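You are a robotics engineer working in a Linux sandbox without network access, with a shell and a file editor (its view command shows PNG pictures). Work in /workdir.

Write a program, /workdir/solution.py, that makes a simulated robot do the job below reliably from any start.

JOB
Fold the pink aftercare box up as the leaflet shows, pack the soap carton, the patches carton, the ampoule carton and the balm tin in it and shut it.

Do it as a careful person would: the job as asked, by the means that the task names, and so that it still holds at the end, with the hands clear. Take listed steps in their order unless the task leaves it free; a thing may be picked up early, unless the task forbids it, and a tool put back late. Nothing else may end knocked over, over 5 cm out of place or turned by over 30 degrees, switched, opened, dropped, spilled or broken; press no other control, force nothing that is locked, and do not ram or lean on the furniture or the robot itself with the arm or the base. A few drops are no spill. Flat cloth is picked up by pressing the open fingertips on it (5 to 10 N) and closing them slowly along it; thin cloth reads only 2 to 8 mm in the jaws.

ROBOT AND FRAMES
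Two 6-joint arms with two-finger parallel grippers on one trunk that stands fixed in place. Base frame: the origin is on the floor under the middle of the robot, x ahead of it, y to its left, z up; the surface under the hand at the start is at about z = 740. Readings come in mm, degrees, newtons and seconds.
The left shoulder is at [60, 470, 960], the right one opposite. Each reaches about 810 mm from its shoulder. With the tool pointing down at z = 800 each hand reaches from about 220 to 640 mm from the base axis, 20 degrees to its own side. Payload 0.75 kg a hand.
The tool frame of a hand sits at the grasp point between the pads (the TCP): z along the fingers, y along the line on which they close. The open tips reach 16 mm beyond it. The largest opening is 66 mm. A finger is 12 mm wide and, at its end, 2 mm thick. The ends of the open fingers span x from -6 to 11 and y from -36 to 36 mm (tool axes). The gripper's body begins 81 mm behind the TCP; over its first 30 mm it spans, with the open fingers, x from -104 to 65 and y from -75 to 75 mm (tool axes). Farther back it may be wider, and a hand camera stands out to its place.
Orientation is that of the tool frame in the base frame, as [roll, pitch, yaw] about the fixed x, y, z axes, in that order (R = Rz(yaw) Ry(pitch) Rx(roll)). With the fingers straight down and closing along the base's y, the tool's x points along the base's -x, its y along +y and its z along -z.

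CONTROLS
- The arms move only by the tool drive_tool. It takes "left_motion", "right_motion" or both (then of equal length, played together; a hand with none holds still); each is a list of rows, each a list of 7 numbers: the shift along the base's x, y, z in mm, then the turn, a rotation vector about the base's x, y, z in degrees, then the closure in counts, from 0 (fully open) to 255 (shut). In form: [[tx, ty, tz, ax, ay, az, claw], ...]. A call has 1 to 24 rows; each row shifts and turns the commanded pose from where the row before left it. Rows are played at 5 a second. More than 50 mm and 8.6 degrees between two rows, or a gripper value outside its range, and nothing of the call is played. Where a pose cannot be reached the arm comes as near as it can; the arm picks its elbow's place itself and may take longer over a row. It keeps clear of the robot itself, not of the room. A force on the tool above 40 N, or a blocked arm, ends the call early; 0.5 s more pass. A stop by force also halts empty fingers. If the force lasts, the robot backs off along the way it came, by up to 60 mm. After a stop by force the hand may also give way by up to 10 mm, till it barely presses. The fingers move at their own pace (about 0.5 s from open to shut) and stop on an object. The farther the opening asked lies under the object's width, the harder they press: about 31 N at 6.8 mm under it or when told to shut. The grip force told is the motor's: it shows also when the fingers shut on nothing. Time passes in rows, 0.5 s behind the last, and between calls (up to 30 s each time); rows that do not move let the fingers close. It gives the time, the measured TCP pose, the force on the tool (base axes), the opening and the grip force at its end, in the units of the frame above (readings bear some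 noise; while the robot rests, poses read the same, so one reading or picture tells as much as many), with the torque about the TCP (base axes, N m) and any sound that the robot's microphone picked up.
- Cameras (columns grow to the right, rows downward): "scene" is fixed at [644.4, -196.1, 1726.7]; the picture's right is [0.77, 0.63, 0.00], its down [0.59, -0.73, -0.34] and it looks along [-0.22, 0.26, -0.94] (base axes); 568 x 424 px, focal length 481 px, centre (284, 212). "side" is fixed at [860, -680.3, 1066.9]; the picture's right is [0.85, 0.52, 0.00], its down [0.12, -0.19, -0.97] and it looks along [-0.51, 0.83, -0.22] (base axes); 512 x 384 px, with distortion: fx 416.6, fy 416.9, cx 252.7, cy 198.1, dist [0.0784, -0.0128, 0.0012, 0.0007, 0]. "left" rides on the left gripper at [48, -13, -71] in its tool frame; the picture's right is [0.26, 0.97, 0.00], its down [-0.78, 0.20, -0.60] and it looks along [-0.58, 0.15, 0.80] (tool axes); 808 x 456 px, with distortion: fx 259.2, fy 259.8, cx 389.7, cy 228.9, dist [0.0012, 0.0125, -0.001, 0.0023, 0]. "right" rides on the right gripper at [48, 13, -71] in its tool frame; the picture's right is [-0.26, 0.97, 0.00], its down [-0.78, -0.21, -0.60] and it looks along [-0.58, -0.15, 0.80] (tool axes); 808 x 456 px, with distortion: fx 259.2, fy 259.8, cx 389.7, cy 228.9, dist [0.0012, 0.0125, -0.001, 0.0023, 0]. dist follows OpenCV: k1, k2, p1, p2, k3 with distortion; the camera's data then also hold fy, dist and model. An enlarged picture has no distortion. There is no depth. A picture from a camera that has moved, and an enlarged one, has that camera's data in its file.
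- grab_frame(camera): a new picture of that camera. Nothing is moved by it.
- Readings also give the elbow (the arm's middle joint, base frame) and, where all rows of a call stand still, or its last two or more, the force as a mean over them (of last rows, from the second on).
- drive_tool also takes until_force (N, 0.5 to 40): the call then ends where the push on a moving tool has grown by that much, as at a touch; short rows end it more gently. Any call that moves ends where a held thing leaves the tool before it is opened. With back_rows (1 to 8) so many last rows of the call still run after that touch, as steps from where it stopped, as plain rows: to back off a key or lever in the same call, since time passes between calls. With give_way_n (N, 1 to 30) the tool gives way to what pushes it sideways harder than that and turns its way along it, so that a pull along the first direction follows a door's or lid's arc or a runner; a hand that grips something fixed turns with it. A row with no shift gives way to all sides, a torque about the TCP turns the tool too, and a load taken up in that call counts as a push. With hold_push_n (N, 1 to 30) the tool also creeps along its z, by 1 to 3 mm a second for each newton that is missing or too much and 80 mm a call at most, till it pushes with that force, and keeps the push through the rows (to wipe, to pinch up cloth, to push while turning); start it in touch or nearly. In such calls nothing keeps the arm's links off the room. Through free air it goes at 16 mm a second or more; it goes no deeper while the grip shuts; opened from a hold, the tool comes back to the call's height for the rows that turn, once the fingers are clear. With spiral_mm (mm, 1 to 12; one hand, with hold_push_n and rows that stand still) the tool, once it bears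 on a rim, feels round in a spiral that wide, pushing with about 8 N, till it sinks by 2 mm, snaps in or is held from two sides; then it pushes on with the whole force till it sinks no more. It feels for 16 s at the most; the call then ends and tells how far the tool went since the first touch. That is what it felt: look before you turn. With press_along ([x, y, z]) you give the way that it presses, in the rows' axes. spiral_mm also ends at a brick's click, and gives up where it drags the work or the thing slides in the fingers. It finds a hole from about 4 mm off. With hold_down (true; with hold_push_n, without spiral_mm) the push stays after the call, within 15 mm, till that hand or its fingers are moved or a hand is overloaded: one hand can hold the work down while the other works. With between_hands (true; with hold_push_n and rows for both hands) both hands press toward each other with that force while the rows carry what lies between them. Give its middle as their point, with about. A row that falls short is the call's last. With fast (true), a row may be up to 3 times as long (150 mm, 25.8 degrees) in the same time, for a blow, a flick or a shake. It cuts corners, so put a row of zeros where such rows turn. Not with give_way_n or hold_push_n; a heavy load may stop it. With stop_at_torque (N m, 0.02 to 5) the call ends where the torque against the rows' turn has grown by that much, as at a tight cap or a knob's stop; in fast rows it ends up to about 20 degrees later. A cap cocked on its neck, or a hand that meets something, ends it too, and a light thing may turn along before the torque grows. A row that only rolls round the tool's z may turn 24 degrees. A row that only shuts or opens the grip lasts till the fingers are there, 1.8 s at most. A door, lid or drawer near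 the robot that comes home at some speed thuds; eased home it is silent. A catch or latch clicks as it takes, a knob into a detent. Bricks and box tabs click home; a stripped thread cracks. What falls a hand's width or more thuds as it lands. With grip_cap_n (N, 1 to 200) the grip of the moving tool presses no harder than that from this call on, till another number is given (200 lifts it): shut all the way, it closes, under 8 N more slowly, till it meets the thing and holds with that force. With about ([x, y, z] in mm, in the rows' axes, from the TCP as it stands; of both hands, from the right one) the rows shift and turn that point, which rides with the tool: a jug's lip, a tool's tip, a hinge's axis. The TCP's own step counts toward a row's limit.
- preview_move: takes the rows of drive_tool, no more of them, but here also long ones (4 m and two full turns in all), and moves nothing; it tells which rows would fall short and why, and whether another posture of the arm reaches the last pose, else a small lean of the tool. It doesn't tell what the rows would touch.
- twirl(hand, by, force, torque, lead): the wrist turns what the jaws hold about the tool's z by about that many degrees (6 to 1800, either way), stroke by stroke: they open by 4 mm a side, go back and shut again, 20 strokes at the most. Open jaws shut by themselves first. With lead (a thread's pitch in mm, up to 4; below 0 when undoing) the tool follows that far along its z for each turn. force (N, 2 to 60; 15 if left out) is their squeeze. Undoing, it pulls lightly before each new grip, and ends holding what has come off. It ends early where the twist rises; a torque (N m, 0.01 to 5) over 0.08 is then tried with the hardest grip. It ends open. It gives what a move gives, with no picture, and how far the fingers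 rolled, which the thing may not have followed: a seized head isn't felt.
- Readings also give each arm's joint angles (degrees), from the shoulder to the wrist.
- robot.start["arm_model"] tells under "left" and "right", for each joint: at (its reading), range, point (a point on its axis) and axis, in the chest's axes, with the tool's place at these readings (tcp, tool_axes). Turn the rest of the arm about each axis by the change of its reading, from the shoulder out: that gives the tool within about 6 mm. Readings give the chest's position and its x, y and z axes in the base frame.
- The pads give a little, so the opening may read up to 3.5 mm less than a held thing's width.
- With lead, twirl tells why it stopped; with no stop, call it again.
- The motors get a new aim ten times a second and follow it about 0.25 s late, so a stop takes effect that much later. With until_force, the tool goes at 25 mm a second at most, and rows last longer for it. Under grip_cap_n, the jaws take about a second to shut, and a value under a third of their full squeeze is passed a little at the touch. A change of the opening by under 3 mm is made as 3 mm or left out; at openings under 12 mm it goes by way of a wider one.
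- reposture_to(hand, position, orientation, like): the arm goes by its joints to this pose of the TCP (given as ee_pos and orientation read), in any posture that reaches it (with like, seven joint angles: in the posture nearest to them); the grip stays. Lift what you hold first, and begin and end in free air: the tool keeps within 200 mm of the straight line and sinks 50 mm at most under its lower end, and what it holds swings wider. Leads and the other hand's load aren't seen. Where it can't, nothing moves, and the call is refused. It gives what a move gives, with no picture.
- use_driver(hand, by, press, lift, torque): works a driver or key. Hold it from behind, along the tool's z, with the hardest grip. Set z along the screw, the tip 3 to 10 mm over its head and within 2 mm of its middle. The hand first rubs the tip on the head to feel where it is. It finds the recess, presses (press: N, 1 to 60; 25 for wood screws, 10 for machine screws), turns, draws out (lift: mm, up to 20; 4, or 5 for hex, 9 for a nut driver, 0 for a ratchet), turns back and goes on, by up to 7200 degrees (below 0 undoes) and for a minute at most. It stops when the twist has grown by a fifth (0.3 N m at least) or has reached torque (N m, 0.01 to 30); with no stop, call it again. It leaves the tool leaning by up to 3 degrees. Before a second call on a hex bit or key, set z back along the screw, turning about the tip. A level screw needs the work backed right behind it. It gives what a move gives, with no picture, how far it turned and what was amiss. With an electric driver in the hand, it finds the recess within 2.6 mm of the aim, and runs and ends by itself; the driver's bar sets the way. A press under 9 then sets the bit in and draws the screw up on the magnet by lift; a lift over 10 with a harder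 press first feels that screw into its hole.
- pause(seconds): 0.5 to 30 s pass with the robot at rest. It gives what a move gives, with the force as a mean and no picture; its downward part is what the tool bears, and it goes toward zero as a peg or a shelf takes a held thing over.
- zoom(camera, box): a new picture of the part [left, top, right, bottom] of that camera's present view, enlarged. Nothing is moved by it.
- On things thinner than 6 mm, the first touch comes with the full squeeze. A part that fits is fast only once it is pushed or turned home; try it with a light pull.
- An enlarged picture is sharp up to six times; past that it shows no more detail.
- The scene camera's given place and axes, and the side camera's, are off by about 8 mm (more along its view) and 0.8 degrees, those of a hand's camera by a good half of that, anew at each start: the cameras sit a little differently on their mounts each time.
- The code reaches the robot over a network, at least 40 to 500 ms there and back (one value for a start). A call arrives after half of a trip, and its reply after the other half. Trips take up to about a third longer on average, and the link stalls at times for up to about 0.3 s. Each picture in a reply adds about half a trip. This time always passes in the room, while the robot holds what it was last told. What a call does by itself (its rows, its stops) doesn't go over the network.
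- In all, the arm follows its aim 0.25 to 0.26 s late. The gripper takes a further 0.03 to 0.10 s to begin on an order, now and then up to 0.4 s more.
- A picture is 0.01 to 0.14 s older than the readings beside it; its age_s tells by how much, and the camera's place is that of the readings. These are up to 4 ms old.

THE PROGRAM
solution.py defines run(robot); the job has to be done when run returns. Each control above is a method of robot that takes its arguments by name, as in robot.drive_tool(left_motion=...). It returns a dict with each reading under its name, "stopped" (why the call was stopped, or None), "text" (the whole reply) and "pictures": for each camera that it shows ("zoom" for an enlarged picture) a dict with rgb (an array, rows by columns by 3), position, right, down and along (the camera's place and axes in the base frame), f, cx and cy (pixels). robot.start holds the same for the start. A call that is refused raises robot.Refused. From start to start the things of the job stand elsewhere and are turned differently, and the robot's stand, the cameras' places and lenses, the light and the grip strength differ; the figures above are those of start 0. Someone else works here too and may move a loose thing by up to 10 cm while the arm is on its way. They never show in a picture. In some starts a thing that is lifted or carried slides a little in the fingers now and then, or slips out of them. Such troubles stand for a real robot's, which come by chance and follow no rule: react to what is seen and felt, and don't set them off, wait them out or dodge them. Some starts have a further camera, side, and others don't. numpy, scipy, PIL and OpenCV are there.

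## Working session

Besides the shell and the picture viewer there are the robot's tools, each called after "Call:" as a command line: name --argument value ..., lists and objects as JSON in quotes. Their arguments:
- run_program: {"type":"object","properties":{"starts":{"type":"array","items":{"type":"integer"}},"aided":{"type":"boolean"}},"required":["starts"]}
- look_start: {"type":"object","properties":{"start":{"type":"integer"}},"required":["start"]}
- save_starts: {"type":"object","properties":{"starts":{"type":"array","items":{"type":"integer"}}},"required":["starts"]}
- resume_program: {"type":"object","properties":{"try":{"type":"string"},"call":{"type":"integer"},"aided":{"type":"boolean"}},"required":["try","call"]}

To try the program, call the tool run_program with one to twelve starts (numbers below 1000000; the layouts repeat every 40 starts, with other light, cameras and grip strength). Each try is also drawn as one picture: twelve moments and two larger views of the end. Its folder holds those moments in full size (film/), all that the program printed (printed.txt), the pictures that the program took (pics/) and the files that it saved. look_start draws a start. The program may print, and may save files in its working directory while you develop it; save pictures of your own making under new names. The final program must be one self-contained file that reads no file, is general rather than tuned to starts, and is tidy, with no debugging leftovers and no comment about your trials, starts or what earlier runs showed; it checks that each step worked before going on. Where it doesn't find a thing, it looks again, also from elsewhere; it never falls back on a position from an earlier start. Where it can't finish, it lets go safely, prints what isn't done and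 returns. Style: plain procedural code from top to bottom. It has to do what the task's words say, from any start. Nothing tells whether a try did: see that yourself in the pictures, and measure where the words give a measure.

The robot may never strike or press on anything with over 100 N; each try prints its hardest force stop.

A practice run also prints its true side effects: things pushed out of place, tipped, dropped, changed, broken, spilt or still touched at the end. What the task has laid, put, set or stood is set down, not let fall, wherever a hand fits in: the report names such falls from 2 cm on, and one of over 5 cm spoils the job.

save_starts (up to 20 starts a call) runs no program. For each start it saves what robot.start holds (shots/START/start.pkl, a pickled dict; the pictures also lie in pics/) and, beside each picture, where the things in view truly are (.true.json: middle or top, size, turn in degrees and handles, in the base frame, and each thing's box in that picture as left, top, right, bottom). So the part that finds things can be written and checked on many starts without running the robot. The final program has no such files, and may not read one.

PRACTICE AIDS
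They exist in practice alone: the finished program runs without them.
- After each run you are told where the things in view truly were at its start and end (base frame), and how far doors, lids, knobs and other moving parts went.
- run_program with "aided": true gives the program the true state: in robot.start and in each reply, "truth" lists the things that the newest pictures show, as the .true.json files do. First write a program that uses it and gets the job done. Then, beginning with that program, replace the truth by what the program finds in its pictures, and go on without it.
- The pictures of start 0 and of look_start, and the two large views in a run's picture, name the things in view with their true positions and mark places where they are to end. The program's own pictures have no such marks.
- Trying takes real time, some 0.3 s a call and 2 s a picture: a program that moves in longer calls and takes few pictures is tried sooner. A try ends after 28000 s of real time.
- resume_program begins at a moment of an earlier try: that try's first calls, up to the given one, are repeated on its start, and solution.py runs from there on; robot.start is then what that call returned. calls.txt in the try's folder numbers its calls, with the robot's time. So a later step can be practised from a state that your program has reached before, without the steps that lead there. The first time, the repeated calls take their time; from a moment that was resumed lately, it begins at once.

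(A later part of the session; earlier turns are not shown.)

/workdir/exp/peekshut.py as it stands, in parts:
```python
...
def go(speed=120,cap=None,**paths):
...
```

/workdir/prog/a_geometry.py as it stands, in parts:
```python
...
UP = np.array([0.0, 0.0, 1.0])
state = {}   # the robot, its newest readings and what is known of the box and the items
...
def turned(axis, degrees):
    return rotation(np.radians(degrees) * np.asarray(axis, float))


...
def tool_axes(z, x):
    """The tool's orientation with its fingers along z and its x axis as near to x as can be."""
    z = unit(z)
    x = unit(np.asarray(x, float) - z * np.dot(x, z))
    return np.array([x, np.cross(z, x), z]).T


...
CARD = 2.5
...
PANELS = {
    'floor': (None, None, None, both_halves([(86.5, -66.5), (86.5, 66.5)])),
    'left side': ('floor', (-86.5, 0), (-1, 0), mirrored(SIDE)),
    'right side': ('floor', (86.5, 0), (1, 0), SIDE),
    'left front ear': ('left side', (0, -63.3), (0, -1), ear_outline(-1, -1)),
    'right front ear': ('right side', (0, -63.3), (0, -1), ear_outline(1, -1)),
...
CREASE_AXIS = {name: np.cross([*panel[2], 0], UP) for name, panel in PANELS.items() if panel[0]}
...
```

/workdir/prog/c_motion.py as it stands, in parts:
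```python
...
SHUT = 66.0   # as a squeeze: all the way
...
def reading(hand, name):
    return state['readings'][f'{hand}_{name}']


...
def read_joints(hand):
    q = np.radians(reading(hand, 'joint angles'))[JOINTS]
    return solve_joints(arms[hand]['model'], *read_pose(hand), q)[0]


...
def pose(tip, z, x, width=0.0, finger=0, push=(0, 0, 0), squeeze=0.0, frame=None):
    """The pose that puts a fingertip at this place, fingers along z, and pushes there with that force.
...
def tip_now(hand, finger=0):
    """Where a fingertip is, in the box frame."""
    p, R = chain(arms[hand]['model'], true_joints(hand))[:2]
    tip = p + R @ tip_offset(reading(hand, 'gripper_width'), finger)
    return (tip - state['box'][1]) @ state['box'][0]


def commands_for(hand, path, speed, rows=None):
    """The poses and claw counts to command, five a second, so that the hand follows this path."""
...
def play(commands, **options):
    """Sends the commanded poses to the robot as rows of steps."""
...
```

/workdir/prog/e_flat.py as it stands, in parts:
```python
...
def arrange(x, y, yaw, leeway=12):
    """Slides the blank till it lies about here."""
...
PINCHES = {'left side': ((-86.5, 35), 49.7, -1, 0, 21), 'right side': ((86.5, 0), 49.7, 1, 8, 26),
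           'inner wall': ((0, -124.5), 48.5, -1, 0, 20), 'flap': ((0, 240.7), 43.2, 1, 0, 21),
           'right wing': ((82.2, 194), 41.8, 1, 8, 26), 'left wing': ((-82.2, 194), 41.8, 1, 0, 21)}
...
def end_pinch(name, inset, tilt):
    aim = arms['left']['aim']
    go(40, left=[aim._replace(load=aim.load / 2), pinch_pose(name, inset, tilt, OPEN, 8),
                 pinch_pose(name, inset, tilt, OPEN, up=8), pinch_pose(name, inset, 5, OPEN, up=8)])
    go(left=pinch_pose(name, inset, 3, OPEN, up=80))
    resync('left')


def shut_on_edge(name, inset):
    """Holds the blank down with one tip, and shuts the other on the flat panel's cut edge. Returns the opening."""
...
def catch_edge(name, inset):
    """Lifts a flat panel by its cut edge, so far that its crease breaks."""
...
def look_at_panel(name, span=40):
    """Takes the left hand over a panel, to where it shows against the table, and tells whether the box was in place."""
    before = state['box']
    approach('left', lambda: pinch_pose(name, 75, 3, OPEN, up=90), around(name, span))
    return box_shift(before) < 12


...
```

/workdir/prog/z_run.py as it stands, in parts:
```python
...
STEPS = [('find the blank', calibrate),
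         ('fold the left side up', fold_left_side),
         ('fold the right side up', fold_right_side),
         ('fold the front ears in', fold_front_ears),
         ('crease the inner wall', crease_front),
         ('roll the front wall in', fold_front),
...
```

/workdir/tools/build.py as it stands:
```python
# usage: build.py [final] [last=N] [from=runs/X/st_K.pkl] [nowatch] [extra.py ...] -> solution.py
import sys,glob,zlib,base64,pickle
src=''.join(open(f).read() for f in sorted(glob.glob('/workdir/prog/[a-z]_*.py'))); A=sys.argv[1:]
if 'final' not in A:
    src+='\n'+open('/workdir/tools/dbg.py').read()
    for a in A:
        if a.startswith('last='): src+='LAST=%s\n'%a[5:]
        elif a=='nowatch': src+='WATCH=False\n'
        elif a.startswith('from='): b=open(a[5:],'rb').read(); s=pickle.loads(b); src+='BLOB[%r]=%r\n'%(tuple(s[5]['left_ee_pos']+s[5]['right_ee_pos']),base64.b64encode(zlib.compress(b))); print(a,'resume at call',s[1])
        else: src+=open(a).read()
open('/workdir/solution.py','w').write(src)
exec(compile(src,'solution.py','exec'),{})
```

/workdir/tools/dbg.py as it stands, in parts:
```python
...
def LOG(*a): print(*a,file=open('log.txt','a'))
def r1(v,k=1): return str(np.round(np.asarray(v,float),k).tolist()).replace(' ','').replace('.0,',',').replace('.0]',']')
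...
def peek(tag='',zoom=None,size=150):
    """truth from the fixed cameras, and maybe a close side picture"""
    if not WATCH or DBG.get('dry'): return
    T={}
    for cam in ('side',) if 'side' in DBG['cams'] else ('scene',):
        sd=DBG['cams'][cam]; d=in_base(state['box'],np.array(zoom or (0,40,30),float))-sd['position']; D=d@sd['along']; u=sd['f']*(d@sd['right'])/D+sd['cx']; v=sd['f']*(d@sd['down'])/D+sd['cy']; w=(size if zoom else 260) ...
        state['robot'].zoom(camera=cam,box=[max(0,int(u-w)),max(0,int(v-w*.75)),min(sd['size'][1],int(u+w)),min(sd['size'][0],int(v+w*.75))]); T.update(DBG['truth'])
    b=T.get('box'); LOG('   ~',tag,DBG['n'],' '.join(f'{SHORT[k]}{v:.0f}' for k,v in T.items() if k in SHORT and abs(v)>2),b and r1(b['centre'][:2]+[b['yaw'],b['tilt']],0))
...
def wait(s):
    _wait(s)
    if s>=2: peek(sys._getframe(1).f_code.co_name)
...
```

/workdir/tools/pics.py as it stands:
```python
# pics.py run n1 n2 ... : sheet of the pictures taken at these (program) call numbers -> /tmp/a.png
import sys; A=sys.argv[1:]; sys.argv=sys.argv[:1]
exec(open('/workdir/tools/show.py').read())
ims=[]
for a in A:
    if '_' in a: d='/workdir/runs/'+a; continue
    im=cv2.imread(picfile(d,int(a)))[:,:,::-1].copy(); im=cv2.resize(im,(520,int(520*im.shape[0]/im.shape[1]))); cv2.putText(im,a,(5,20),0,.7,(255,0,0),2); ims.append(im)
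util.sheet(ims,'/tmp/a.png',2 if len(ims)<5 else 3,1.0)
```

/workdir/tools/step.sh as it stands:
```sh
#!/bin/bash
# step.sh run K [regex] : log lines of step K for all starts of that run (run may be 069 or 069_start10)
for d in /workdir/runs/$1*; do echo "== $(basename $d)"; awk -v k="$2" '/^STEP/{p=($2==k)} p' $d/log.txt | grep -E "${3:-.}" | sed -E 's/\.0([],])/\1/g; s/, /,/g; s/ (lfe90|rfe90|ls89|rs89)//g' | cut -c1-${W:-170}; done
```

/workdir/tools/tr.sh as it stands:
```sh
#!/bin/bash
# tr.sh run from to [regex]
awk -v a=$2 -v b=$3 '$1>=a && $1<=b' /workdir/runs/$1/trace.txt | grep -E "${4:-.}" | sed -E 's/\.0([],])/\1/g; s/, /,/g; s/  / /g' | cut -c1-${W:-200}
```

```bash
cd /workdir && tools/step.sh 074_start27 2 | head -30; n=$(grep -m1 "STEP 2" runs/074_start27/log.txt | awk '{print $(NF-2)}'); tools/tr.sh 074_start27 $n $((n+32)) "level|shut_on|catch"; n=$(grep -m1 "STEP 1" runs/074_start27/log.txt | awk '{print $(NF-2)}'); tools/tr.sh 074_start27 $n $((n+45)) "level|shut_on|catch"
```

```text
== 074_start27
STEP 2 fold the right side up call 140 t 281
 look 143 fold_flat l   119/1.00/1.8 [386,157,-31] err [-2,3,0] nudge 0.1 rs=2(0) rfe=-0(0) rbe=0(0)
   shut_on_edge 148 right side 7 -> 56.6 
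   catch_edge 151 right side 7 -> False 
 look 154 fold_flat l   117/1.00/1.5 [385,157,-30] err [-2,3,-0] nudge 0.1 rs=5(4) rfe=-0(0) rbe=-0(0)
   shut_on_edge 159 right side 7 -> 57.9 
   ~ catch_edge 162 rs53 ls81 [382,156,-29,0]
   catch_edge 164 right side 7 -> True 
 look 167 fold_flat l   116/1.00/1.0 [383,160,-31] err [-2,4,0] nudge 0.1 rs=27(27) rfe=1(-0) rbe=0(1)
   ~ bend_panel 176 rs83 ls81 [384,156,-31,0]
   bend_panel 178 right side 13.6 102.2 ->  
 look 181 fold_flat l   114/0.99/2.1 [375,166,-32] err [-2,4,0] nudge 0.1 rs=46(47) rfe=1(-0) rbe=0(1)
  TEXT 187 ['stopped in row 1 (left hand): the force on the tool passed its limit at 42 N (the readings are from after the stop); the commanded']
PRINT 187 Could not fold the right side up: stopped in row 1 (left hand): the force on the tool passed its limit at 42 N (the readings are from after the stop); the comma
 look 198 find_box l   224/0.99/0.8 [345,186,-35] err [-4,3,0] nudge 0.0 rs=63(64) rfe=-1(-0) rbe=1(0)
 look 202 slide_blank l   114/0.99/1.2 [343,187,-35] err [-6,4,0] nudge 0.1 
   slide_blank 207 ->  
 look 210 arrange l   114/1.00/1.1 [361,166,-33] err [-6,3,0] nudge 0.1 
 look 215 fold_flat l   114/1.00/2.0 [365,166,-33] err [-2,3,0] nudge 0.1 rs=63(63) rfe=0(-0) rbe=0(0)
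   ~ bend_panel 225 rs139 rfe-9 rbe-9 ls81 [367,163,-33,0]
   bend_panel 229 right side 35.8 144.7 ->  
 look 232 fold_flat l   120/1.00/1.9 [362,167,-33] err [-3,3,0] nudge 0.1 rs=82(82) rfe=-0(-0) rbe=0(-0)
144 level_tilt l [112.1,3.8,12.3] off [0.9,3.8,0.1] F [0,-0,2] w 65.6/64 g 0.0
145 level_tilt l [111.4,3.7,5.9] off [0.2,3.6,1.7] F [-5,3,18] w 65.3/64 g 0.1
146 level_tilt l [113.3,3.3,5.2] off [2.1,3.3,1.2] F [-8,2,14] w 65.0/64 g 0.1
147 shut_on_edge l [112.7,2.7,2.7] off [1.4,2.8,1.8] F [5,-0,20] w 65.0/64 g 0.0
148 shut_on_edge l [109.2,2.7,4.6] off [1.3,2.8,1.8] F [10,-1,18] w 56.6/57 g 9.0
149 catch_edge l [85.2,2.3,11.5] off [-11.8,2.2,-10.5] F [1,1,3] w 18.6/54 g 0.0
155 level_tilt l [112.1,3.5,13.3] off [0.8,3.4,1.1] F [1,1,2] w 65.9/64 g 0.1
156 level_tilt l [110.3,3.1,5.8] off [-1,3.1,1.6] F [-1,1,19] w 65.6/64 g 0.1
157 level_tilt l [111.9,2.9,5.1] off [0.7,2.9,1.2] F [-10,3,14] w 65.3/64 g 0.0
158 shut_on_edge l [111.4,2.4,2.4] off [0.1,2.5,1.4] F [6,-1,18] w 65.3/64 g 0.1
159 shut_on_edge l [108.1,2.4,4.4] off [0.3,2.6,1.6] F [8,-1,18] w 57.9/57 g 9.3
160 catch_edge l [94.7,3.1,22.3] off [-2.6,3.1,0] F [5,0,8] w 47.4/54 g 8.5
161 catch_edge l [94.1,3.1,22.6] off [-3.2,3,0.3] F [1,1,12] w 46.1/54 g 9.2 r [169.9,-407.5,244.6] off [0.2,-0.5,0.6] F [2,5,1] w 65.9/66 g 0.1
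71 level_tilt l [-110.5,34.1,11] off [0.8,-0.9,-1.1] F [-5,1,1] w 65.6/64 g 0.1
72 level_tilt l [-109.7,34.3,4.4] off [1.4,-0.6,0.3] F [3,-2,17] w 65.9/64 g 1.2
73 level_tilt l [-114.4,35.4,4.2] off [-3.1,0.4,0.3] F [4,-0,5] w 65.0/64 g 0.1
74 shut_on_edge l [-113.8,35.1,1.9] off [-2.3,0.1,0.7] F [-8,2,26] w 65.0/64 g 0.0
75 shut_on_edge l [-110.4,35,4.1] off [-2.3,0,1] F [-9,1,29] w 58.6/57 g 9.6
76 catch_edge l [-99.9,34,24.5] off [-2.3,-0.9,1.9] F [-11,1,21] w 50.9/54 g 6.0
77 catch_edge l [-101.3,34.1,23.6] off [-3.6,-0.9,0.9] F [-4,1,20] w 47.4/54 g 9.6 r [179.6,-409.5,243.9] off [-1,-2.4,-0.1] F [3,5,0] w 65.9/66 g 0.1
```

```bash
cd /workdir && for s in 25 28 30 31; do echo $s $(ls runs/074_start$s/pics | grep -c side) $(grep "STEP 2" runs/074_start$s/log.txt); done; ls runs/074_start28/pics | head -5; cat > exp/catch.py <<'E'
TRIES=1
def pinch_axes(name):
    _, _, x_sign, along_lean, _ = PINCHES[name]
    outward = np.array([*PANELS[name][2], 0.0])
    R = tool_axes(-UP, x_sign * np.cross(UP, outward))
    return outward, R, -int(np.sign(R[:, 1] @ outward))
def pinch_pose(name, inset, tilt, width, press=0, up=0, squeeze=0):
    outward, R, inner = pinch_axes(name)
    R = turned(CREASE_AXIS[name], tilt) @ R @ turned((0, 1, 0), np.interp(tilt, (5, 40), (LEAN0, PINCHES[name][3])))
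    tip = np.array([*PINCHES[name][0], CARD + up]) - inset * outward
    return pose(tip, R[:, 2], R[:, 0], width, inner, -press * UP, squeeze)
LEAN0=0
def test():
    for name,inset in (('right wing',5),('right side',7)):
        for k in range(2):
            look_at_panel(name)
            if catch_edge(name,inset): break
STEPS[2]=('test',test); LAST=2
E
python tools/build.py from=runs/074_start28/st_2.pkl exp/catch.py
```

```text
25 2 STEP 2 fold the right side up call 116 t 215
28 2 STEP 2 fold the right side up call 117 t 211
30 2 STEP 2 fold the right side up call 118 t 224
31 2 STEP 2 fold the right side up call 126 t 275
000_left.json
000_left.png
000_right.json
000_right.png
000_scene.json
from=runs/074_start28/st_2.pkl resume at call 117
```

Call:
resume_program --try "074_start28" --call 117 --aided true

```text
start 28: the program ran to its end; ended at 250 s after 22 calls; force stops 0; side effects: none; picture: runs/076_start28/film.png
truly, at the start (base frame, mm): pink aftercare box middle [336.0, 94.0, 741.0], turned -43.0 degrees; soap carton middle [473.0, -88.0, 758.0], turned -52.0 degrees; pink aftercare box inside top [337.0, 95.0, 743.0], turned -43.0 degrees; patches carton middle [622.0, -99.0, 757.0], turned -52.0 degrees; ampoule carton middle [560.0, -20.0, 757.0], turned -52.0 degrees; balm tin middle [535.0, -167.0, 757.0], turned -52.0 degrees; pink aftercare box right front ear middle [356.0, -50.0, 741.0], turned to -0.0 degrees (shut 90.0, open 0.0); pink aftercare box front wall middle [273.0, 26.0, 741.0], turned to -0.0 degrees (shut 90.0, open 0.0); pink aftercare box inner wall middle [235.0, -16.0, 741.0], turned to -0.0 degrees (shut 90.0, open 0.0); pink aftercare box wall top middle [254.0, 5.0, 741.0], turned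 to -0.0 degrees (shut 90.0, open 0.0); pink aftercare box left front ear middle [191.0, 102.0, 741.0], turned to -0.0 degrees (shut 90.0, open 0.0); pink aftercare box left side middle [253.0, 170.0, 741.0], turned to -0.0 degrees (shut 90.0, open 0.0); pink aftercare box right side middle [418.0, 18.0, 741.0], turned to -0.0 degrees (shut 90.0, open 0.0); pink aftercare box back wall middle [398.0, 162.0, 741.0], turned to -0.0 degrees (shut 90.0, open 0.0); pink aftercare box left back ear middle [316.0, 237.0, 741.0], turned to 0.0 degrees (shut 90.0, open 0.0); aftercare board middle [547.0, -93.0, 744.0], turned -52.0 degrees
truly, at the end (base frame, mm): pink aftercare box middle [385.0, 158.0, 742.0], turned -35.0 degrees; soap carton middle [473.0, -88.0, 758.0], turned -52.0 degrees; pink aftercare box inside top [386.0, 159.0, 743.0], turned -35.0 degrees; patches carton middle [622.0, -99.0, 757.0], turned -52.0 degrees; ampoule carton middle [560.0, -20.0, 757.0], turned -52.0 degrees; balm tin middle [535.0, -167.0, 757.0], turned -52.0 degrees; pink aftercare box right lid wing middle [572.0, 250.0, 744.0], turned to 6.1 degrees (shut 90.0, open 0.0); pink aftercare box lid middle [487.0, 305.0, 742.0], turned to 0.0 degrees (shut 90.0, open 0.0); pink aftercare box right back ear middle [529.0, 170.0, 742.0], turned to 0.1 degrees (shut 90.0, open 0.0); pink aftercare box lid flap middle [534.0, 373.0, 742.0], turned to 1.4 degrees (shut 90.0, open 0.0); pink aftercare box back wall middle [438.0, 234.0, 742.0], turned to -0.0 degrees (shut 90.0, open 0.0); pink aftercare box left lid wing middle [406.0, 365.0, 742.0], turned to 0.1 degrees (shut 90.0, open 0.0); pink aftercare box right side middle [477.0, 94.0, 742.0], turned to 0.2 degrees (shut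 90.0, open 0.0); pink aftercare box left back ear middle [363.0, 285.0, 767.0], turned to -0.7 degrees (shut 90.0, open 0.0); box leaflet middle [618.0, 531.0, 873.0], turned -41.0 degrees; pink aftercare box left side middle [311.0, 209.0, 767.0], turned to 81.0 degrees (shut 90.0, open 0.0)
truly, parts that move: pink aftercare box right front ear turns from 90 (shut) to 0 (open) degrees: -0 at the start, -0 to -0 on the way, 0 at the end; pink aftercare box front wall turns from 90 (shut) to 0 (open) degrees: -0 at the start, -0 to 0.1 on the way, 0.1 at the end; pink aftercare box inner wall turns from 90 (shut) to 0 (open) degrees: -0 at the start, -0 to -0 on the way, -0 at the end; pink aftercare box wall top turns from 90 (shut) to 0 (open) degrees: -0 at the start, -0 to 0.2 on the way, 0.2 at the end; pink aftercare box left front ear turns from 90 (shut) to 0 (open) degrees: -0 at the start, -8.2 to -0 on the way, -0.7 at the end; pink aftercare box left side turns from 90 (shut) to 0 (open) degrees: -0 at the start, -0 to 138.6 on the way, 81 at the end; pink aftercare box right side turns from 90 (shut) to 0 (open) degrees: -0 at the start, -0 to 0.2 on the way, 0.2 at the end; pink aftercare box back wall turns from 90 (shut) to 0 (open) degrees: -0 at the start, -0 to 0.1 on the way, -0 at the end
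Could not test: the left hand cannot reach a pose
```

```bash
cd /workdir && cat runs/076*/log.txt | cut -c1-200; tools/tr.sh 076_start28 0 999 "shut_on|catch"
```

```text
STEP 2 test call 117 t 211
 look 121 test l   246/1.00/0.4 [393,152,-34] err [5,-3,-0] nudge 0.1 rw=0(0)
   shut_on_edge 126 right wing 5 -> 47.1 
  TEXT 128 ["left hand out of reach, approached as far as the arm can: row 14 (row 14: the arm can't take that pose from this posture; short by"]
   catch_edge 129 right wing 5 -> False 
 look 132 test l   196/0.98/0.8 [394,155,-36] err [6,-3,-1] nudge 0.2 rw=6(6)
PRINT 134 Could not test: the left hand cannot reach a pose
  TEXT 135 ['left hand out of reach, approached as far as the arm can: row 1 (row 1: joint 6 at its end (1 is at the shoulder); short by 6.0 mm']
  TEXT 138 ['left hand out of reach, approached as far as the arm can: row 1 (row 1: joint 6 at its end (1 is at the shoulder); short by 7.0 mm']
GAVE UP
125 shut_on_edge l [103.5,192.8,1.7] off [-0.6,-1.1,0.7] F [3,0,20] w 52.4/54 g 0.1
126 shut_on_edge l [101.4,193.1,3.8] off [0.7,-0.8,1.1] F [10,1,17] w 47.1/47 g 9.5
127 catch_edge l [79.8,193,4.8] off [-11.6,-0.9,-13.5] F [0,-1,7] w 0.0/44 g 23.3
```

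```bash
cd /workdir && cat > exp/catch.py <<'E'
TRIES=1
def catch_edge(name, inset):
    span = PINCHES[name][1] + inset
    shut_on_edge(name, inset); inner = pinch_axes(name)[2]
    for tilt in (4,7,10,13,16,20,25,32,40,48):
        go(100, left=pinch_pose(name, inset, tilt, span - 3, np.interp(tilt,(2,48),(26,16)), squeeze=SHUT))
        LOG(tilt,'inner',r1(tip_now('left',inner)),'outer',r1(tip_now('left',-inner)),reading('left','gripper_width'),reading('left','grip_force'),r1(reading('left','wrist_force')@state['box'][0],0),r1(np.degrees(read_joints('left')),0))
        if tilt in (4,10,16): peek('',(*(np.array(PINCHES[name][0])+(25,0)),8),50)
        if reading('left', 'gripper_width') < span - 20: break
    end_pinch(name, inset, tilt)
def test():
    for name,inset in (('right wing',5),('right side',7)):
        look_at_panel(name)
        catch_edge(name,inset); look_at_panel(name)
STEPS[2]=('test',test); LAST=2
E
python tools/build.py from=runs/074_start28/st_2.pkl exp/catch.py
```

```text
from=runs/074_start28/st_2.pkl resume at call 117
```

Call:
resume_program --try "074_start28" --call 117 --aided true

```text
start 28: the program ran to its end; ended at 257 s after 32 calls; force stops 0; side effects: none; picture: runs/077_start28/film.png
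truly, at the start (base frame, mm): pink aftercare box middle [336.0, 94.0, 741.0], turned -43.0 degrees; soap carton middle [473.0, -88.0, 758.0], turned -52.0 degrees; pink aftercare box inside top [337.0, 95.0, 743.0], turned -43.0 degrees; patches carton middle [622.0, -99.0, 757.0], turned -52.0 degrees; ampoule carton middle [560.0, -20.0, 757.0], turned -52.0 degrees; balm tin middle [535.0, -167.0, 757.0], turned -52.0 degrees; pink aftercare box right front ear middle [356.0, -50.0, 741.0], turned to -0.0 degrees (shut 90.0, open 0.0); pink aftercare box front wall middle [273.0, 26.0, 741.0], turned to -0.0 degrees (shut 90.0, open 0.0); pink aftercare box inner wall middle [235.0, -16.0, 741.0], turned to -0.0 degrees (shut 90.0, open 0.0); pink aftercare box wall top middle [254.0, 5.0, 741.0], turned to -0.0 degrees (shut 90.0, open 0.0); pink aftercare box left front ear middle [191.0, 102.0, 741.0], turned to -0.0 degrees (shut 90.0, open 0.0); pink aftercare box left side middle [253.0, 170.0, 741.0], turned to -0.0 degrees (shut 90.0, open 0.0); pink aftercare box right side middle [418.0, 18.0, 741.0], turned to -0.0 degrees (shut 90.0, open 0.0); pink aftercare box back wall middle [398.0, 162.0, 741.0], turned to -0.0 degrees (shut 90.0, open 0.0); pink aftercare box left back ear middle [316.0, 237.0, 741.0], turned to 0.0 degrees (shut 90.0, open 0.0); aftercare board middle [547.0, -93.0, 744.0], turned -52.0 degrees
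truly, at the end (base frame, mm): pink aftercare box middle [392.0, 156.0, 742.0], turned -34.0 degrees; soap carton middle [473.0, -88.0, 758.0], turned -52.0 degrees; pink aftercare box inside top [393.0, 157.0, 743.0], turned -34.0 degrees; patches carton middle [622.0, -99.0, 757.0], turned -52.0 degrees; ampoule carton middle [560.0, -20.0, 757.0], turned -52.0 degrees; balm tin middle [535.0, -167.0, 757.0], turned -52.0 degrees; pink aftercare box right side middle [485.0, 94.0, 742.0], turned to 0.0 degrees (shut 90.0, open 0.0); pink aftercare box right front ear middle [434.0, 17.0, 742.0], turned to 0.0 degrees (shut 90.0, open 0.0); pink aftercare box right back ear middle [536.0, 170.0, 742.0], turned to 0.1 degrees (shut 90.0, open 0.0); pink aftercare box front wall middle [341.0, 79.0, 742.0], turned to 0.0 degrees (shut 90.0, open 0.0); pink aftercare box back wall middle [443.0, 233.0, 742.0], turned to -0.0 degrees (shut 90.0, open 0.0); pink aftercare box wall top middle [325.0, 55.0, 742.0], turned to 0.2 degrees (shut 90.0, open 0.0); pink aftercare box inner wall middle [309.0, 31.0, 742.0], turned to -0.0 degrees (shut 90.0, open 0.0); pink aftercare box left side middle [317.0, 206.0, 767.0], turned to 81.1 degrees (shut 90.0, open 0.0); aftercare board middle [547.0, -93.0, 744.0], turned -52.0 degrees; pink aftercare box right lid wing middle [577.0, 252.0, 742.0], turned to 0.2 degrees (shut 90.0, open 0.0)
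truly, parts that move: pink aftercare box right front ear turns from 90 (shut) to 0 (open) degrees: -0 at the start, -0 to -0 on the way, 0 at the end; pink aftercare box front wall turns from 90 (shut) to 0 (open) degrees: -0 at the start, -0 to 0.1 on the way, 0 at the end; pink aftercare box inner wall turns from 90 (shut) to 0 (open) degrees: -0 at the start, -0 to -0 on the way, -0 at the end; pink aftercare box wall top turns from 90 (shut) to 0 (open) degrees: -0 at the start, -0 to 0.2 on the way, 0.2 at the end; pink aftercare box left front ear turns from 90 (shut) to 0 (open) degrees: -0 at the start, -0.7 to -0 on the way, -0.7 at the end; pink aftercare box left side turns from 90 (shut) to 0 (open) degrees: -0 at the start, -0 to 81.4 on the way, 81.1 at the end; pink aftercare box right side turns from 90 (shut) to 0 (open) degrees: -0 at the start, -0 to -0 on the way, 0 at the end; pink aftercare box back wall turns from 90 (shut) to 0 (open) degrees: -0 at the start, -0 to -0 on the way, -0 at the end
Could not test: the left hand cannot reach a pose
```

```bash
cd /workdir && cat runs/077*/log.txt | cut -c1-200
```

```text
STEP 2 test call 117 t 211
 look 121 test l   260/0.95/0.3 [393,152,-34] err [5,-3,-0] nudge 0.1 rw=-0(0)
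   shut_on_edge 126 right wing 5 -> 48.3 
4 inner [76.5,193.7,4.3] outer [124.5,194.6,8.4] 48.1 8.7 [14,3,16] [25,53,64,-9,59,-95]
   ~  128 rw9 ls81 [389,155,-34,0]
7 inner [76.6,193.7,4.3] outer [123.9,194.7,11] 47.8 9.9 [12,3,17] [25,51,69,-9,53,-94]
10 inner [76.1,193.9,4.6] outer [119.5,194.7,12.7] 44.2 0.1 [8,2,18] [25,48,73,-9,48,-94]
   ~  131 ls81 [389,155,-35,0]
13 inner [76.6,193.8,4.4] outer [107.2,194.5,10.9] 31.3 0.1 [0,-0,21] [25,47,77,-9,45,-93]
16 inner [80.9,194.2,4.4] outer [91.4,194.5,7.1] 10.8 1.4 [-9,-2,22] [24,45,82,-9,39,-93]
   ~  134 ls81 [392,153,-35,0]
 look 139 test l   263/0.96/0.3 [397,151,-33] err [4,-3,-0] nudge 0.2 rw=-0(0)
 look 142 test l   122/1.00/1.6 [396,152,-33] err [3,-2,-0] nudge 0.1 rs=0(0) rfe=0(0) rbe=0(0)
PRINT 144 Could not test: the left hand cannot reach a pose
GAVE UP
```

```bash
cd /workdir && python tools/pics.py 077_start28 128 131 134
```

```text
(no output)
```

View /tmp/a.png

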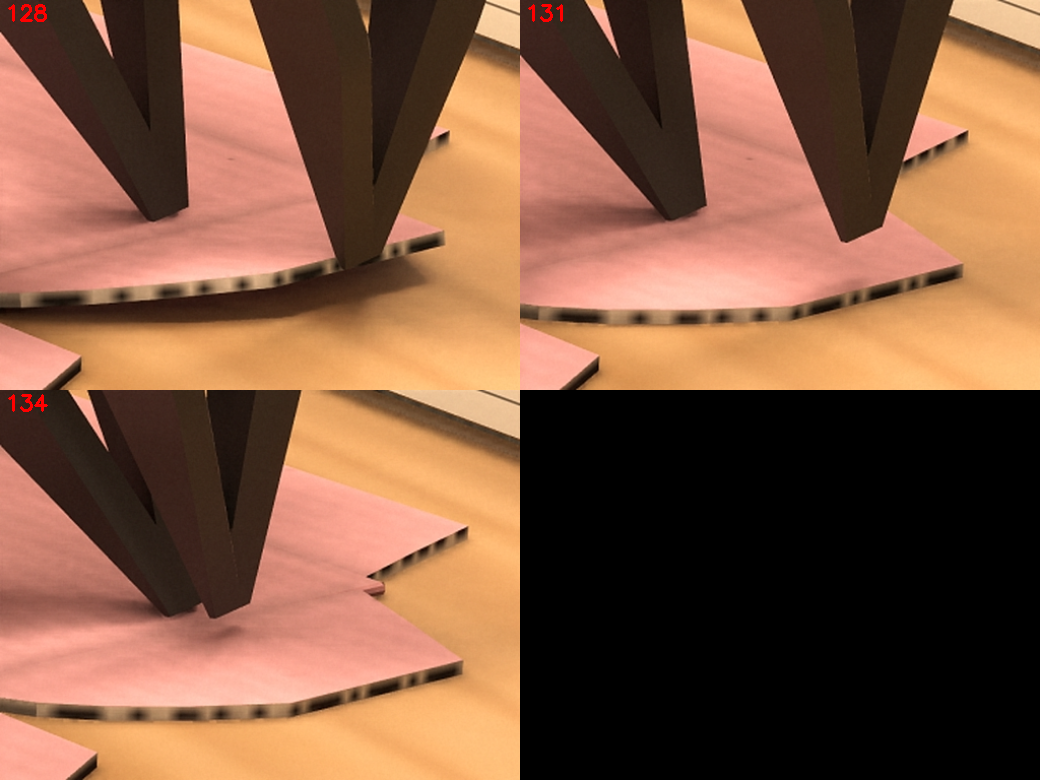

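```bash
cd /workdir; cat > exp/catch.py <<'E'
TRIES=1
_go=go
def go(speed=120,cap=None,**paths):
    if sys._getframe(1).f_code.co_name=='shut_on_edge' and cap: cap=CAP
    _go(speed,cap,**paths)
CAP=15
def test():
    for name,inset in (('right wing',5),('right side',7),('left wing',5),('flap',7)):
        if name=='right side': arrange(365, 158, -32, 22)
        look_at_panel(name)
        catch_edge(name,inset); look_at_panel(name)
STEPS[2]=('test',test); LAST=2
E
python tools/build.py from=runs/074_start28/st_2.pkl exp/catch.py
```

```text
from=runs/074_start28/st_2.pkl resume at call 117
```

Call:
resume_program --try "074_start28" --call 117 --aided true

```text
start 28: the program ran to its end; ended at 325 s after 59 calls; force stops 1, the hardest at 40 N; side effects: none; picture: runs/078_start28/film.png
truly, at the start (base frame, mm): pink aftercare box middle [336.0, 94.0, 741.0], turned -43.0 degrees; soap carton middle [473.0, -88.0, 758.0], turned -52.0 degrees; pink aftercare box inside top [337.0, 95.0, 743.0], turned -43.0 degrees; patches carton middle [622.0, -99.0, 757.0], turned -52.0 degrees; ampoule carton middle [560.0, -20.0, 757.0], turned -52.0 degrees; balm tin middle [535.0, -167.0, 757.0], turned -52.0 degrees; pink aftercare box right front ear middle [356.0, -50.0, 741.0], turned to -0.0 degrees (shut 90.0, open 0.0); pink aftercare box front wall middle [273.0, 26.0, 741.0], turned to -0.0 degrees (shut 90.0, open 0.0); pink aftercare box inner wall middle [235.0, -16.0, 741.0], turned to -0.0 degrees (shut 90.0, open 0.0); pink aftercare box wall top middle [254.0, 5.0, 741.0], turned to -0.0 degrees (shut 90.0, open 0.0); pink aftercare box left front ear middle [191.0, 102.0, 741.0], turned to -0.0 degrees (shut 90.0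, open 0.0); pink aftercare box left side middle [253.0, 170.0, 741.0], turned to -0.0 degrees (shut 90.0, open 0.0); pink aftercare box right side middle [418.0, 18.0, 741.0], turned to -0.0 degrees (shut 90.0, open 0.0); pink aftercare box back wall middle [398.0, 162.0, 741.0], turned to -0.0 degrees (shut 90.0, open 0.0); pink aftercare box left back ear middle [316.0, 237.0, 741.0], turned to 0.0 degrees (shut 90.0, open 0.0); aftercare board middle [547.0, -93.0, 744.0], turned -52.0 degrees
truly, at the end (base frame, mm): pink aftercare box middle [367.0, 154.0, 742.0], turned -32.0 degrees; soap carton middle [473.0, -88.0, 758.0], turned -52.0 degrees; pink aftercare box inside top [368.0, 156.0, 743.0], turned -32.0 degrees; patches carton middle [622.0, -99.0, 757.0], turned -52.0 degrees; ampoule carton middle [560.0, -20.0, 757.0], turned -52.0 degrees; balm tin middle [535.0, -167.0, 757.0], turned -52.0 degrees; pink aftercare box left lid wing middle [377.0, 362.0, 748.0], turned to 19.5 degrees (shut 90.0, open 0.0); pink aftercare box lid middle [460.0, 307.0, 742.0], turned to 0.0 degrees (shut 90.0, open 0.0); pink aftercare box left back ear middle [337.0, 280.0, 767.0], turned to -0.7 degrees (shut 90.0, open 0.0); pink aftercare box lid flap middle [503.0, 377.0, 742.0], turned to 0.1 degrees (shut 90.0, open 0.0); pink aftercare box back wall middle [415.0, 233.0, 742.0], turned to -0.0 degrees (shut 90.0, open 0.0); pink aftercare box right lid wing middle [548.0, 257.0, 742.0], turned to 1.1 degrees (shut 90.0, open 0.0); pink aftercare box left side middle [290.0, 201.0, 767.0], turned to 81.1 degrees (shut 90.0, open 0.0); pink aftercare box right back ear middle [510.0, 174.0, 743.0], turned to 0.1 degrees (shut 90.0, open 0.0); box leaflet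 middle [618.0, 531.0, 873.0], turned -41.0 degrees; pink aftercare box right side middle [462.0, 96.0, 743.0], turned to 3.8 degrees (shut 90.0, open 0.0)
truly, parts that move: pink aftercare box right front ear turns from 90 (shut) to 0 (open) degrees: -0 at the start, -0 to -0 on the way, 0 at the end; pink aftercare box front wall turns from 90 (shut) to 0 (open) degrees: -0 at the start, -0 to 0.1 on the way, 0 at the end; pink aftercare box inner wall turns from 90 (shut) to 0 (open) degrees: -0 at the start, -0 to -0 on the way, -0 at the end; pink aftercare box wall top turns from 90 (shut) to 0 (open) degrees: -0 at the start, -0 to 0.2 on the way, 0.2 at the end; pink aftercare box left front ear turns from 90 (shut) to 0 (open) degrees: -0 at the start, -0.7 to -0 on the way, -0.7 at the end; pink aftercare box left side turns from 90 (shut) to 0 (open) degrees: -0 at the start, -0 to 81.4 on the way, 81.1 at the end; pink aftercare box right side turns from 90 (shut) to 0 (open) degrees: -0 at the start, -0 to 4.4 on the way, 3.8 at the end; pink aftercare box back wall turns from 90 (shut) to 0 (open) degrees: -0 at the start, -0 to -0 on the way, -0 at the end
Could not test: stopped in row 7 (left hand): the force on the tool passed its limit at 40 N (the readings are from after the stop); the commanded pose is now the measured one
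```

```bash
cd /workdir && cat runs/078*/log.txt | cut -c1-150; tools/tr.sh 078_start28 0 999 "shut_on|catch" | cut -c1-100
```

```text
STEP 2 test call 117 t 211
 look 121 test l   259/0.95/0.3 [393,152,-34] err [5,-3,-0] nudge 0.1 rw=-0(0)
   shut_on_edge 126 right wing 5 -> 46.9 
   catch_edge 129 right wing 5 -> False 
 look 132 test l   256/0.94/0.3 [393,152,-34] err [4,-3,-0] nudge 0.2 rw=1(1)
 look 136 slide_blank l   121/0.98/1.2 [390,153,-34] err [1,-2,-0] nudge 0.1 
   slide_blank 141 ->  
 look 144 arrange l   116/1.00/1.2 [370,153,-31] err [1,-2,-0] nudge 0.1 
 look 149 test l   124/1.00/1.9 [372,154,-31] err [3,-1,-0] nudge 0.0 rs=0(0) rfe=0(0) rbe=0(0)
   shut_on_edge 154 right side 7 -> 58.0 
   catch_edge 157 right side 7 -> False 
 look 160 test l   125/1.00/1.6 [369,155,-31] err [2,-1,0] nudge 0.1 rs=4(4) rfe=-0(0) rbe=0(0)
 look 164 test l   118/1.00/0.9 [368,154,-31] err [1,-2,0] nudge 0.2 lw=1(0)
   shut_on_edge 169 left wing 5 -> 46.0 
  TEXT 170 ['stopped in row 7 (left hand): the force on the tool passed its limit at 40 N (the readings are from after the stop); the commanded']
PRINT 170 Could not test: stopped in row 7 (left hand): the force on the tool passed its limit at 40 N (the readings are from after the stop); the com
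GAVE UP
125 shut_on_edge l [103.9,193,2.6] off [-0.1,-0.8,1.6] F [4,1,21] w 52.7/54 g 0.0
126 shut_on_edge l [102,193,4.8] off [1.2,-0.8,2.2] F [12,4,18] w 46.9/47 g 16.3
127 catch_edge l [81,192.7,7.7] off [-10.4,-1.2,-10.6] F [3,0,6] w 3.7/44 g 0.0
153 shut_on_edge l [111.5,1.1,2.6] off [0.2,1.2,1.6] F [5,-2,20] w 64.9/64 g 0.0
154 shut_on_edge l [109.3,1,4.6] off [1.4,1.2,1.7] F [10,-1,19] w 58.0/57 g 16.0
155 catch_edge l [83.6,2.4,7.8] off [-13.3,2.4,-14.1] F [1,-0,2] w 0.0/54 g 25.5
168 shut_on_edge l [-106.9,195,2] off [-2.8,0.9,1.1] F [-5,0,30] w 53.8/54 g 0.2
169 shut_on_edge l [-104,194.8,3.4] off [-3.2,0.8,0.8] F [-9,-2,30] w 46.0/47 g 12.4
170 catch_edge STOP l [-97.8,194.9,20.8] off [-6.7,1,2.8] F [5,1,4] w 35.9/44 g 11.5
```

```bash
cd /workdir && cat > exp/catch.py <<'E'
TRIES=1
_go=go
def go(speed=120,cap=None,**paths):
    if sys._getframe(1).f_code.co_name=='shut_on_edge' and cap: cap=CAP
    _go(speed,cap,**paths)
CAP=15
PINCHES={k:(*v[:4],{26:22}.get(v[4],16)) for k,v in PINCHES.items()}
def catch_edge(name, inset):
    span = PINCHES[name][1] + inset
    shut_on_edge(name, inset)
    play({'left': commands_for('left', [pinch_pose(name, inset, 24, span - 1, PINCHES[name][4], squeeze=SHUT)], 100, rows=9)
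          + commands_for('left', [pinch_pose(name, inset, 48, span - 3, 14, squeeze=SHUT)], 100, rows=7)})
    if reading('left', 'gripper_width') > span - 20:
        wait(4)
    LOG('caught',reading('left', 'gripper_width'))
    end_pinch(name, inset, 48)
def test():
    for name,inset in (('right wing',5),('right side',7),('left wing',5),('flap',7)):
        if name=='right side': arrange(365, 158, -32, 22)
        look_at_panel(name)
        catch_edge(name,inset); look_at_panel(name)
STEPS[2]=('test',test); LAST=2
E
python tools/build.py from=runs/074_start28/st_2.pkl exp/catch.py
```

```text
from=runs/074_start28/st_2.pkl resume at call 117
```

Call:
resume_program --try "074_start28" --call 117 --aided true

```text
start 28: the program ran to its end; ended at 363 s after 79 calls; force stops 0; side effects: none; picture: runs/079_start28/film.png
truly, at the start (base frame, mm): pink aftercare box middle [336.0, 94.0, 741.0], turned -43.0 degrees; soap carton middle [473.0, -88.0, 758.0], turned -52.0 degrees; pink aftercare box inside top [337.0, 95.0, 743.0], turned -43.0 degrees; patches carton middle [622.0, -99.0, 757.0], turned -52.0 degrees; ampoule carton middle [560.0, -20.0, 757.0], turned -52.0 degrees; balm tin middle [535.0, -167.0, 757.0], turned -52.0 degrees; pink aftercare box right front ear middle [356.0, -50.0, 741.0], turned to -0.0 degrees (shut 90.0, open 0.0); pink aftercare box front wall middle [273.0, 26.0, 741.0], turned to -0.0 degrees (shut 90.0, open 0.0); pink aftercare box inner wall middle [235.0, -16.0, 741.0], turned to -0.0 degrees (shut 90.0, open 0.0); pink aftercare box wall top middle [254.0, 5.0, 741.0], turned to -0.0 degrees (shut 90.0, open 0.0); pink aftercare box left front ear middle [191.0, 102.0, 741.0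], turned to -0.0 degrees (shut 90.0, open 0.0); pink aftercare box left side middle [253.0, 170.0, 741.0], turned to -0.0 degrees (shut 90.0, open 0.0); pink aftercare box right side middle [418.0, 18.0, 741.0], turned to -0.0 degrees (shut 90.0, open 0.0); pink aftercare box back wall middle [398.0, 162.0, 741.0], turned to -0.0 degrees (shut 90.0, open 0.0); pink aftercare box left back ear middle [316.0, 237.0, 741.0], turned to 0.0 degrees (shut 90.0, open 0.0); aftercare board middle [547.0, -93.0, 744.0], turned -52.0 degrees
truly, at the end (base frame, mm): pink aftercare box middle [361.0, 156.0, 742.0], turned -28.0 degrees; soap carton middle [473.0, -88.0, 758.0], turned -52.0 degrees; pink aftercare box inside top [362.0, 158.0, 743.0], turned -28.0 degrees; patches carton middle [622.0, -99.0, 757.0], turned -52.0 degrees; ampoule carton middle [560.0, -20.0, 757.0], turned -52.0 degrees; balm tin middle [535.0, -167.0, 757.0], turned -52.0 degrees; pink aftercare box lid middle [446.0, 314.0, 742.0], turned to 0.0 degrees (shut 90.0, open 0.0); pink aftercare box lid flap middle [485.0, 387.0, 742.0], turned to 2.4 degrees (shut 90.0, open 0.0); pink aftercare box right lid wing middle [535.0, 270.0, 748.0], turned to 19.4 degrees (shut 90.0, open 0.0); pink aftercare box left lid wing middle [360.0, 364.0, 749.0], turned to 23.6 degrees (shut 90.0, open 0.0); pink aftercare box back wall middle [405.0, 238.0, 742.0], turned to -0.0 degrees (shut 90.0, open 0.0); pink aftercare box left back ear middle [324.0, 280.0, 767.0], turned to -0.7 degrees (shut 90.0, open 0.0); pink aftercare box right back ear middle [501.0, 185.0, 751.0], turned to 0.0 degrees (shut 90.0, open 0.0); pink aftercare box left side middle [281.0, 199.0, 767.0], turned to 81.0 degrees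 (shut 90.0, open 0.0); box leaflet middle [618.0, 531.0, 873.0], turned -41.0 degrees; pink aftercare box right side middle [458.0, 104.0, 752.0], turned to 23.0 degrees (shut 90.0, open 0.0)
truly, parts that move: pink aftercare box right front ear turns from 90 (shut) to 0 (open) degrees: -0 at the start, -0 to -0 on the way, 0 at the end; pink aftercare box front wall turns from 90 (shut) to 0 (open) degrees: -0 at the start, -0 to 0.1 on the way, 0.1 at the end; pink aftercare box inner wall turns from 90 (shut) to 0 (open) degrees: -0 at the start, -0 to -0 on the way, -0 at the end; pink aftercare box wall top turns from 90 (shut) to 0 (open) degrees: -0 at the start, -0 to 0.2 on the way, 0.2 at the end; pink aftercare box left front ear turns from 90 (shut) to 0 (open) degrees: -0 at the start, -0.7 to -0 on the way, -0.7 at the end; pink aftercare box left side turns from 90 (shut) to 0 (open) degrees: -0 at the start, -0 to 81.4 on the way, 81 at the end; pink aftercare box right side turns from 90 (shut) to 0 (open) degrees: -0 at the start, -0 to 46.3 on the way, 23 at the end; pink aftercare box back wall turns from 90 (shut) to 0 (open) degrees: -0 at the start, -0.1 to -0 on the way, -0 at the end
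```

```bash
cd /workdir && cat runs/079*/log.txt | cut -c1-150; tools/tr.sh 079_start28 0 999 "shut_on|catch" | cut -c1-100
```

```text
STEP 2 test call 117 t 211
 look 121 test l   259/0.95/0.3 [392,152,-34] err [4,-3,-0] nudge 0.2 rw=-0(0)
   shut_on_edge 126 right wing 5 -> 47.6 
  TEXT 127 ["left hand out of reach, approached as far as the arm can: row 14 (row 14: the arm can't take that pose from this posture; short by"]
   ~ catch_edge 129 rw41 ls81 [386,155,-34,0]
caught 39.3
 look 134 test l   260/0.97/0.3 [389,153,-34] err [4,-3,0] nudge 0.1 rw=19(19)
 look 138 slide_blank l   142/0.95/0.6 [387,152,-33] err [2,-4,1] nudge 0.1 
   slide_blank 143 ->  
 look 146 arrange l   144/0.94/0.6 [371,154,-30] err [2,-4,1] nudge 0.1 
 look 151 test l   132/1.00/1.0 [371,156,-31] err [2,-2,0] nudge 0.1 rs=0(0) rfe=0(0) rbe=0(0)
  TEXT 154 ['left hand out of reach, approached as far as the arm can: row 2 (row 2: joint 2 at its end (1 is at the shoulder); short by 4.0 mm']
   shut_on_edge 156 right side 7 -> 52.9 
   ~ catch_edge 159 rs46 ls81 rw19 [361,160,-29,0]
caught 45.8
 look 164 test l   118/1.00/1.0 [361,161,-29] err [2,-0,-0] nudge 0.0 rs=25(23) rfe=-1(0) rbe=0(0)
 look 168 test l   119/1.00/0.8 [360,159,-29] err [1,-2,-0] nudge 0.2 lw=1(0)
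   shut_on_edge 173 left wing 5 -> 46.7 
   ~ catch_edge 176 lw47 rw19 ls81 rs23 [358,161,-29,0]
caught 39.8
 look 181 test l   118/1.00/0.8 [362,156,-30] err [0,-2,0] nudge 0.2 lw=27(24)
 look 184 test l   90/1.00/2.0 [364,155,-30] err [2,-3,0] nudge 0.1 fl=-2(0)
   shut_on_edge 189 flap 7 -> 38.2 
caught 0.0
 look 195 test l   88/1.00/2.3 [362,154,-28] err [1,-2,-0] nudge 0.1 fl=-1(2)
END call 195 t 363
   ~ end 196 fl2 rw19 lw24 ls81 rs23 [361,156,-28,0]
125 shut_on_edge l [103.2,194.3,2.8] off [-0.9,0.4,1.5] F [8,2,16] w 53.4/54 g 0.1
126 shut_on_edge l [100.5,194,4.6] off [-0.1,0.2,1.8] F [9,3,17] w 47.6/47 g 12.0
127 catch_edge l [94,192.7,17.7] off [4,-1.2,0.7] F [3,-2,12] w 39.3/44 g 14.2
128 catch_edge l [94,192.7,17.7] off [4,-1.2,0.7] F [3,-2,11] w 39.3/44 g 13.9 r [188,-396.7,244.4] 
155 shut_on_edge l [112.7,4.6,2.6] off [2.3,4.6,-0] F [9,-2,14] w 66.0/64 g 0.0
156 shut_on_edge l [107.6,5.2,4.1] off [0.9,5.1,-0.2] F [11,-1,14] w 52.9/57 g 12.8
157 catch_edge l [95,6.4,21.8] off [-1.6,6.2,0.2] F [5,-0,12] w 45.8/54 g 13.2
158 catch_edge l [94.9,6.4,21.8] off [-1.6,6.1,0.2] F [4,-1,12] w 45.8/54 g 13.2 r [184.2,-400,246.6
172 shut_on_edge l [-104.2,198.1,1.9] off [-1,4.3,-1.2] F [-5,-0,19] w 54.1/54 g 0.0
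173 shut_on_edge l [-101,198.4,3.7] off [-1.5,4.6,-0.7] F [-5,-0,20] w 46.7/47 g 12.6
174 catch_edge l [-95.3,197.9,18.9] off [-4.1,4.2,0.7] F [-8,1,18] w 39.8/44 g 12.9
175 catch_edge l [-95.3,197.9,19] off [-4.1,4.2,0.8] F [-9,-1,18] w 39.8/44 g 12.6 r [184.6,-402,246
188 shut_on_edge l [-2.1,265.8,2.4] off [-1.8,4.5,-0.4] F [5,1,9] w 56.4/57 g 0.0
189 shut_on_edge l [-2.9,265,4.1] off [-2.7,7.2,-0.1] F [5,4,8] w 38.2/50 g 12.2
190 catch_edge l [-10.6,250.1,5] off [-9.8,1.8,-14.2] F [-5,2,4] w 0.0/47 g 0.0
```

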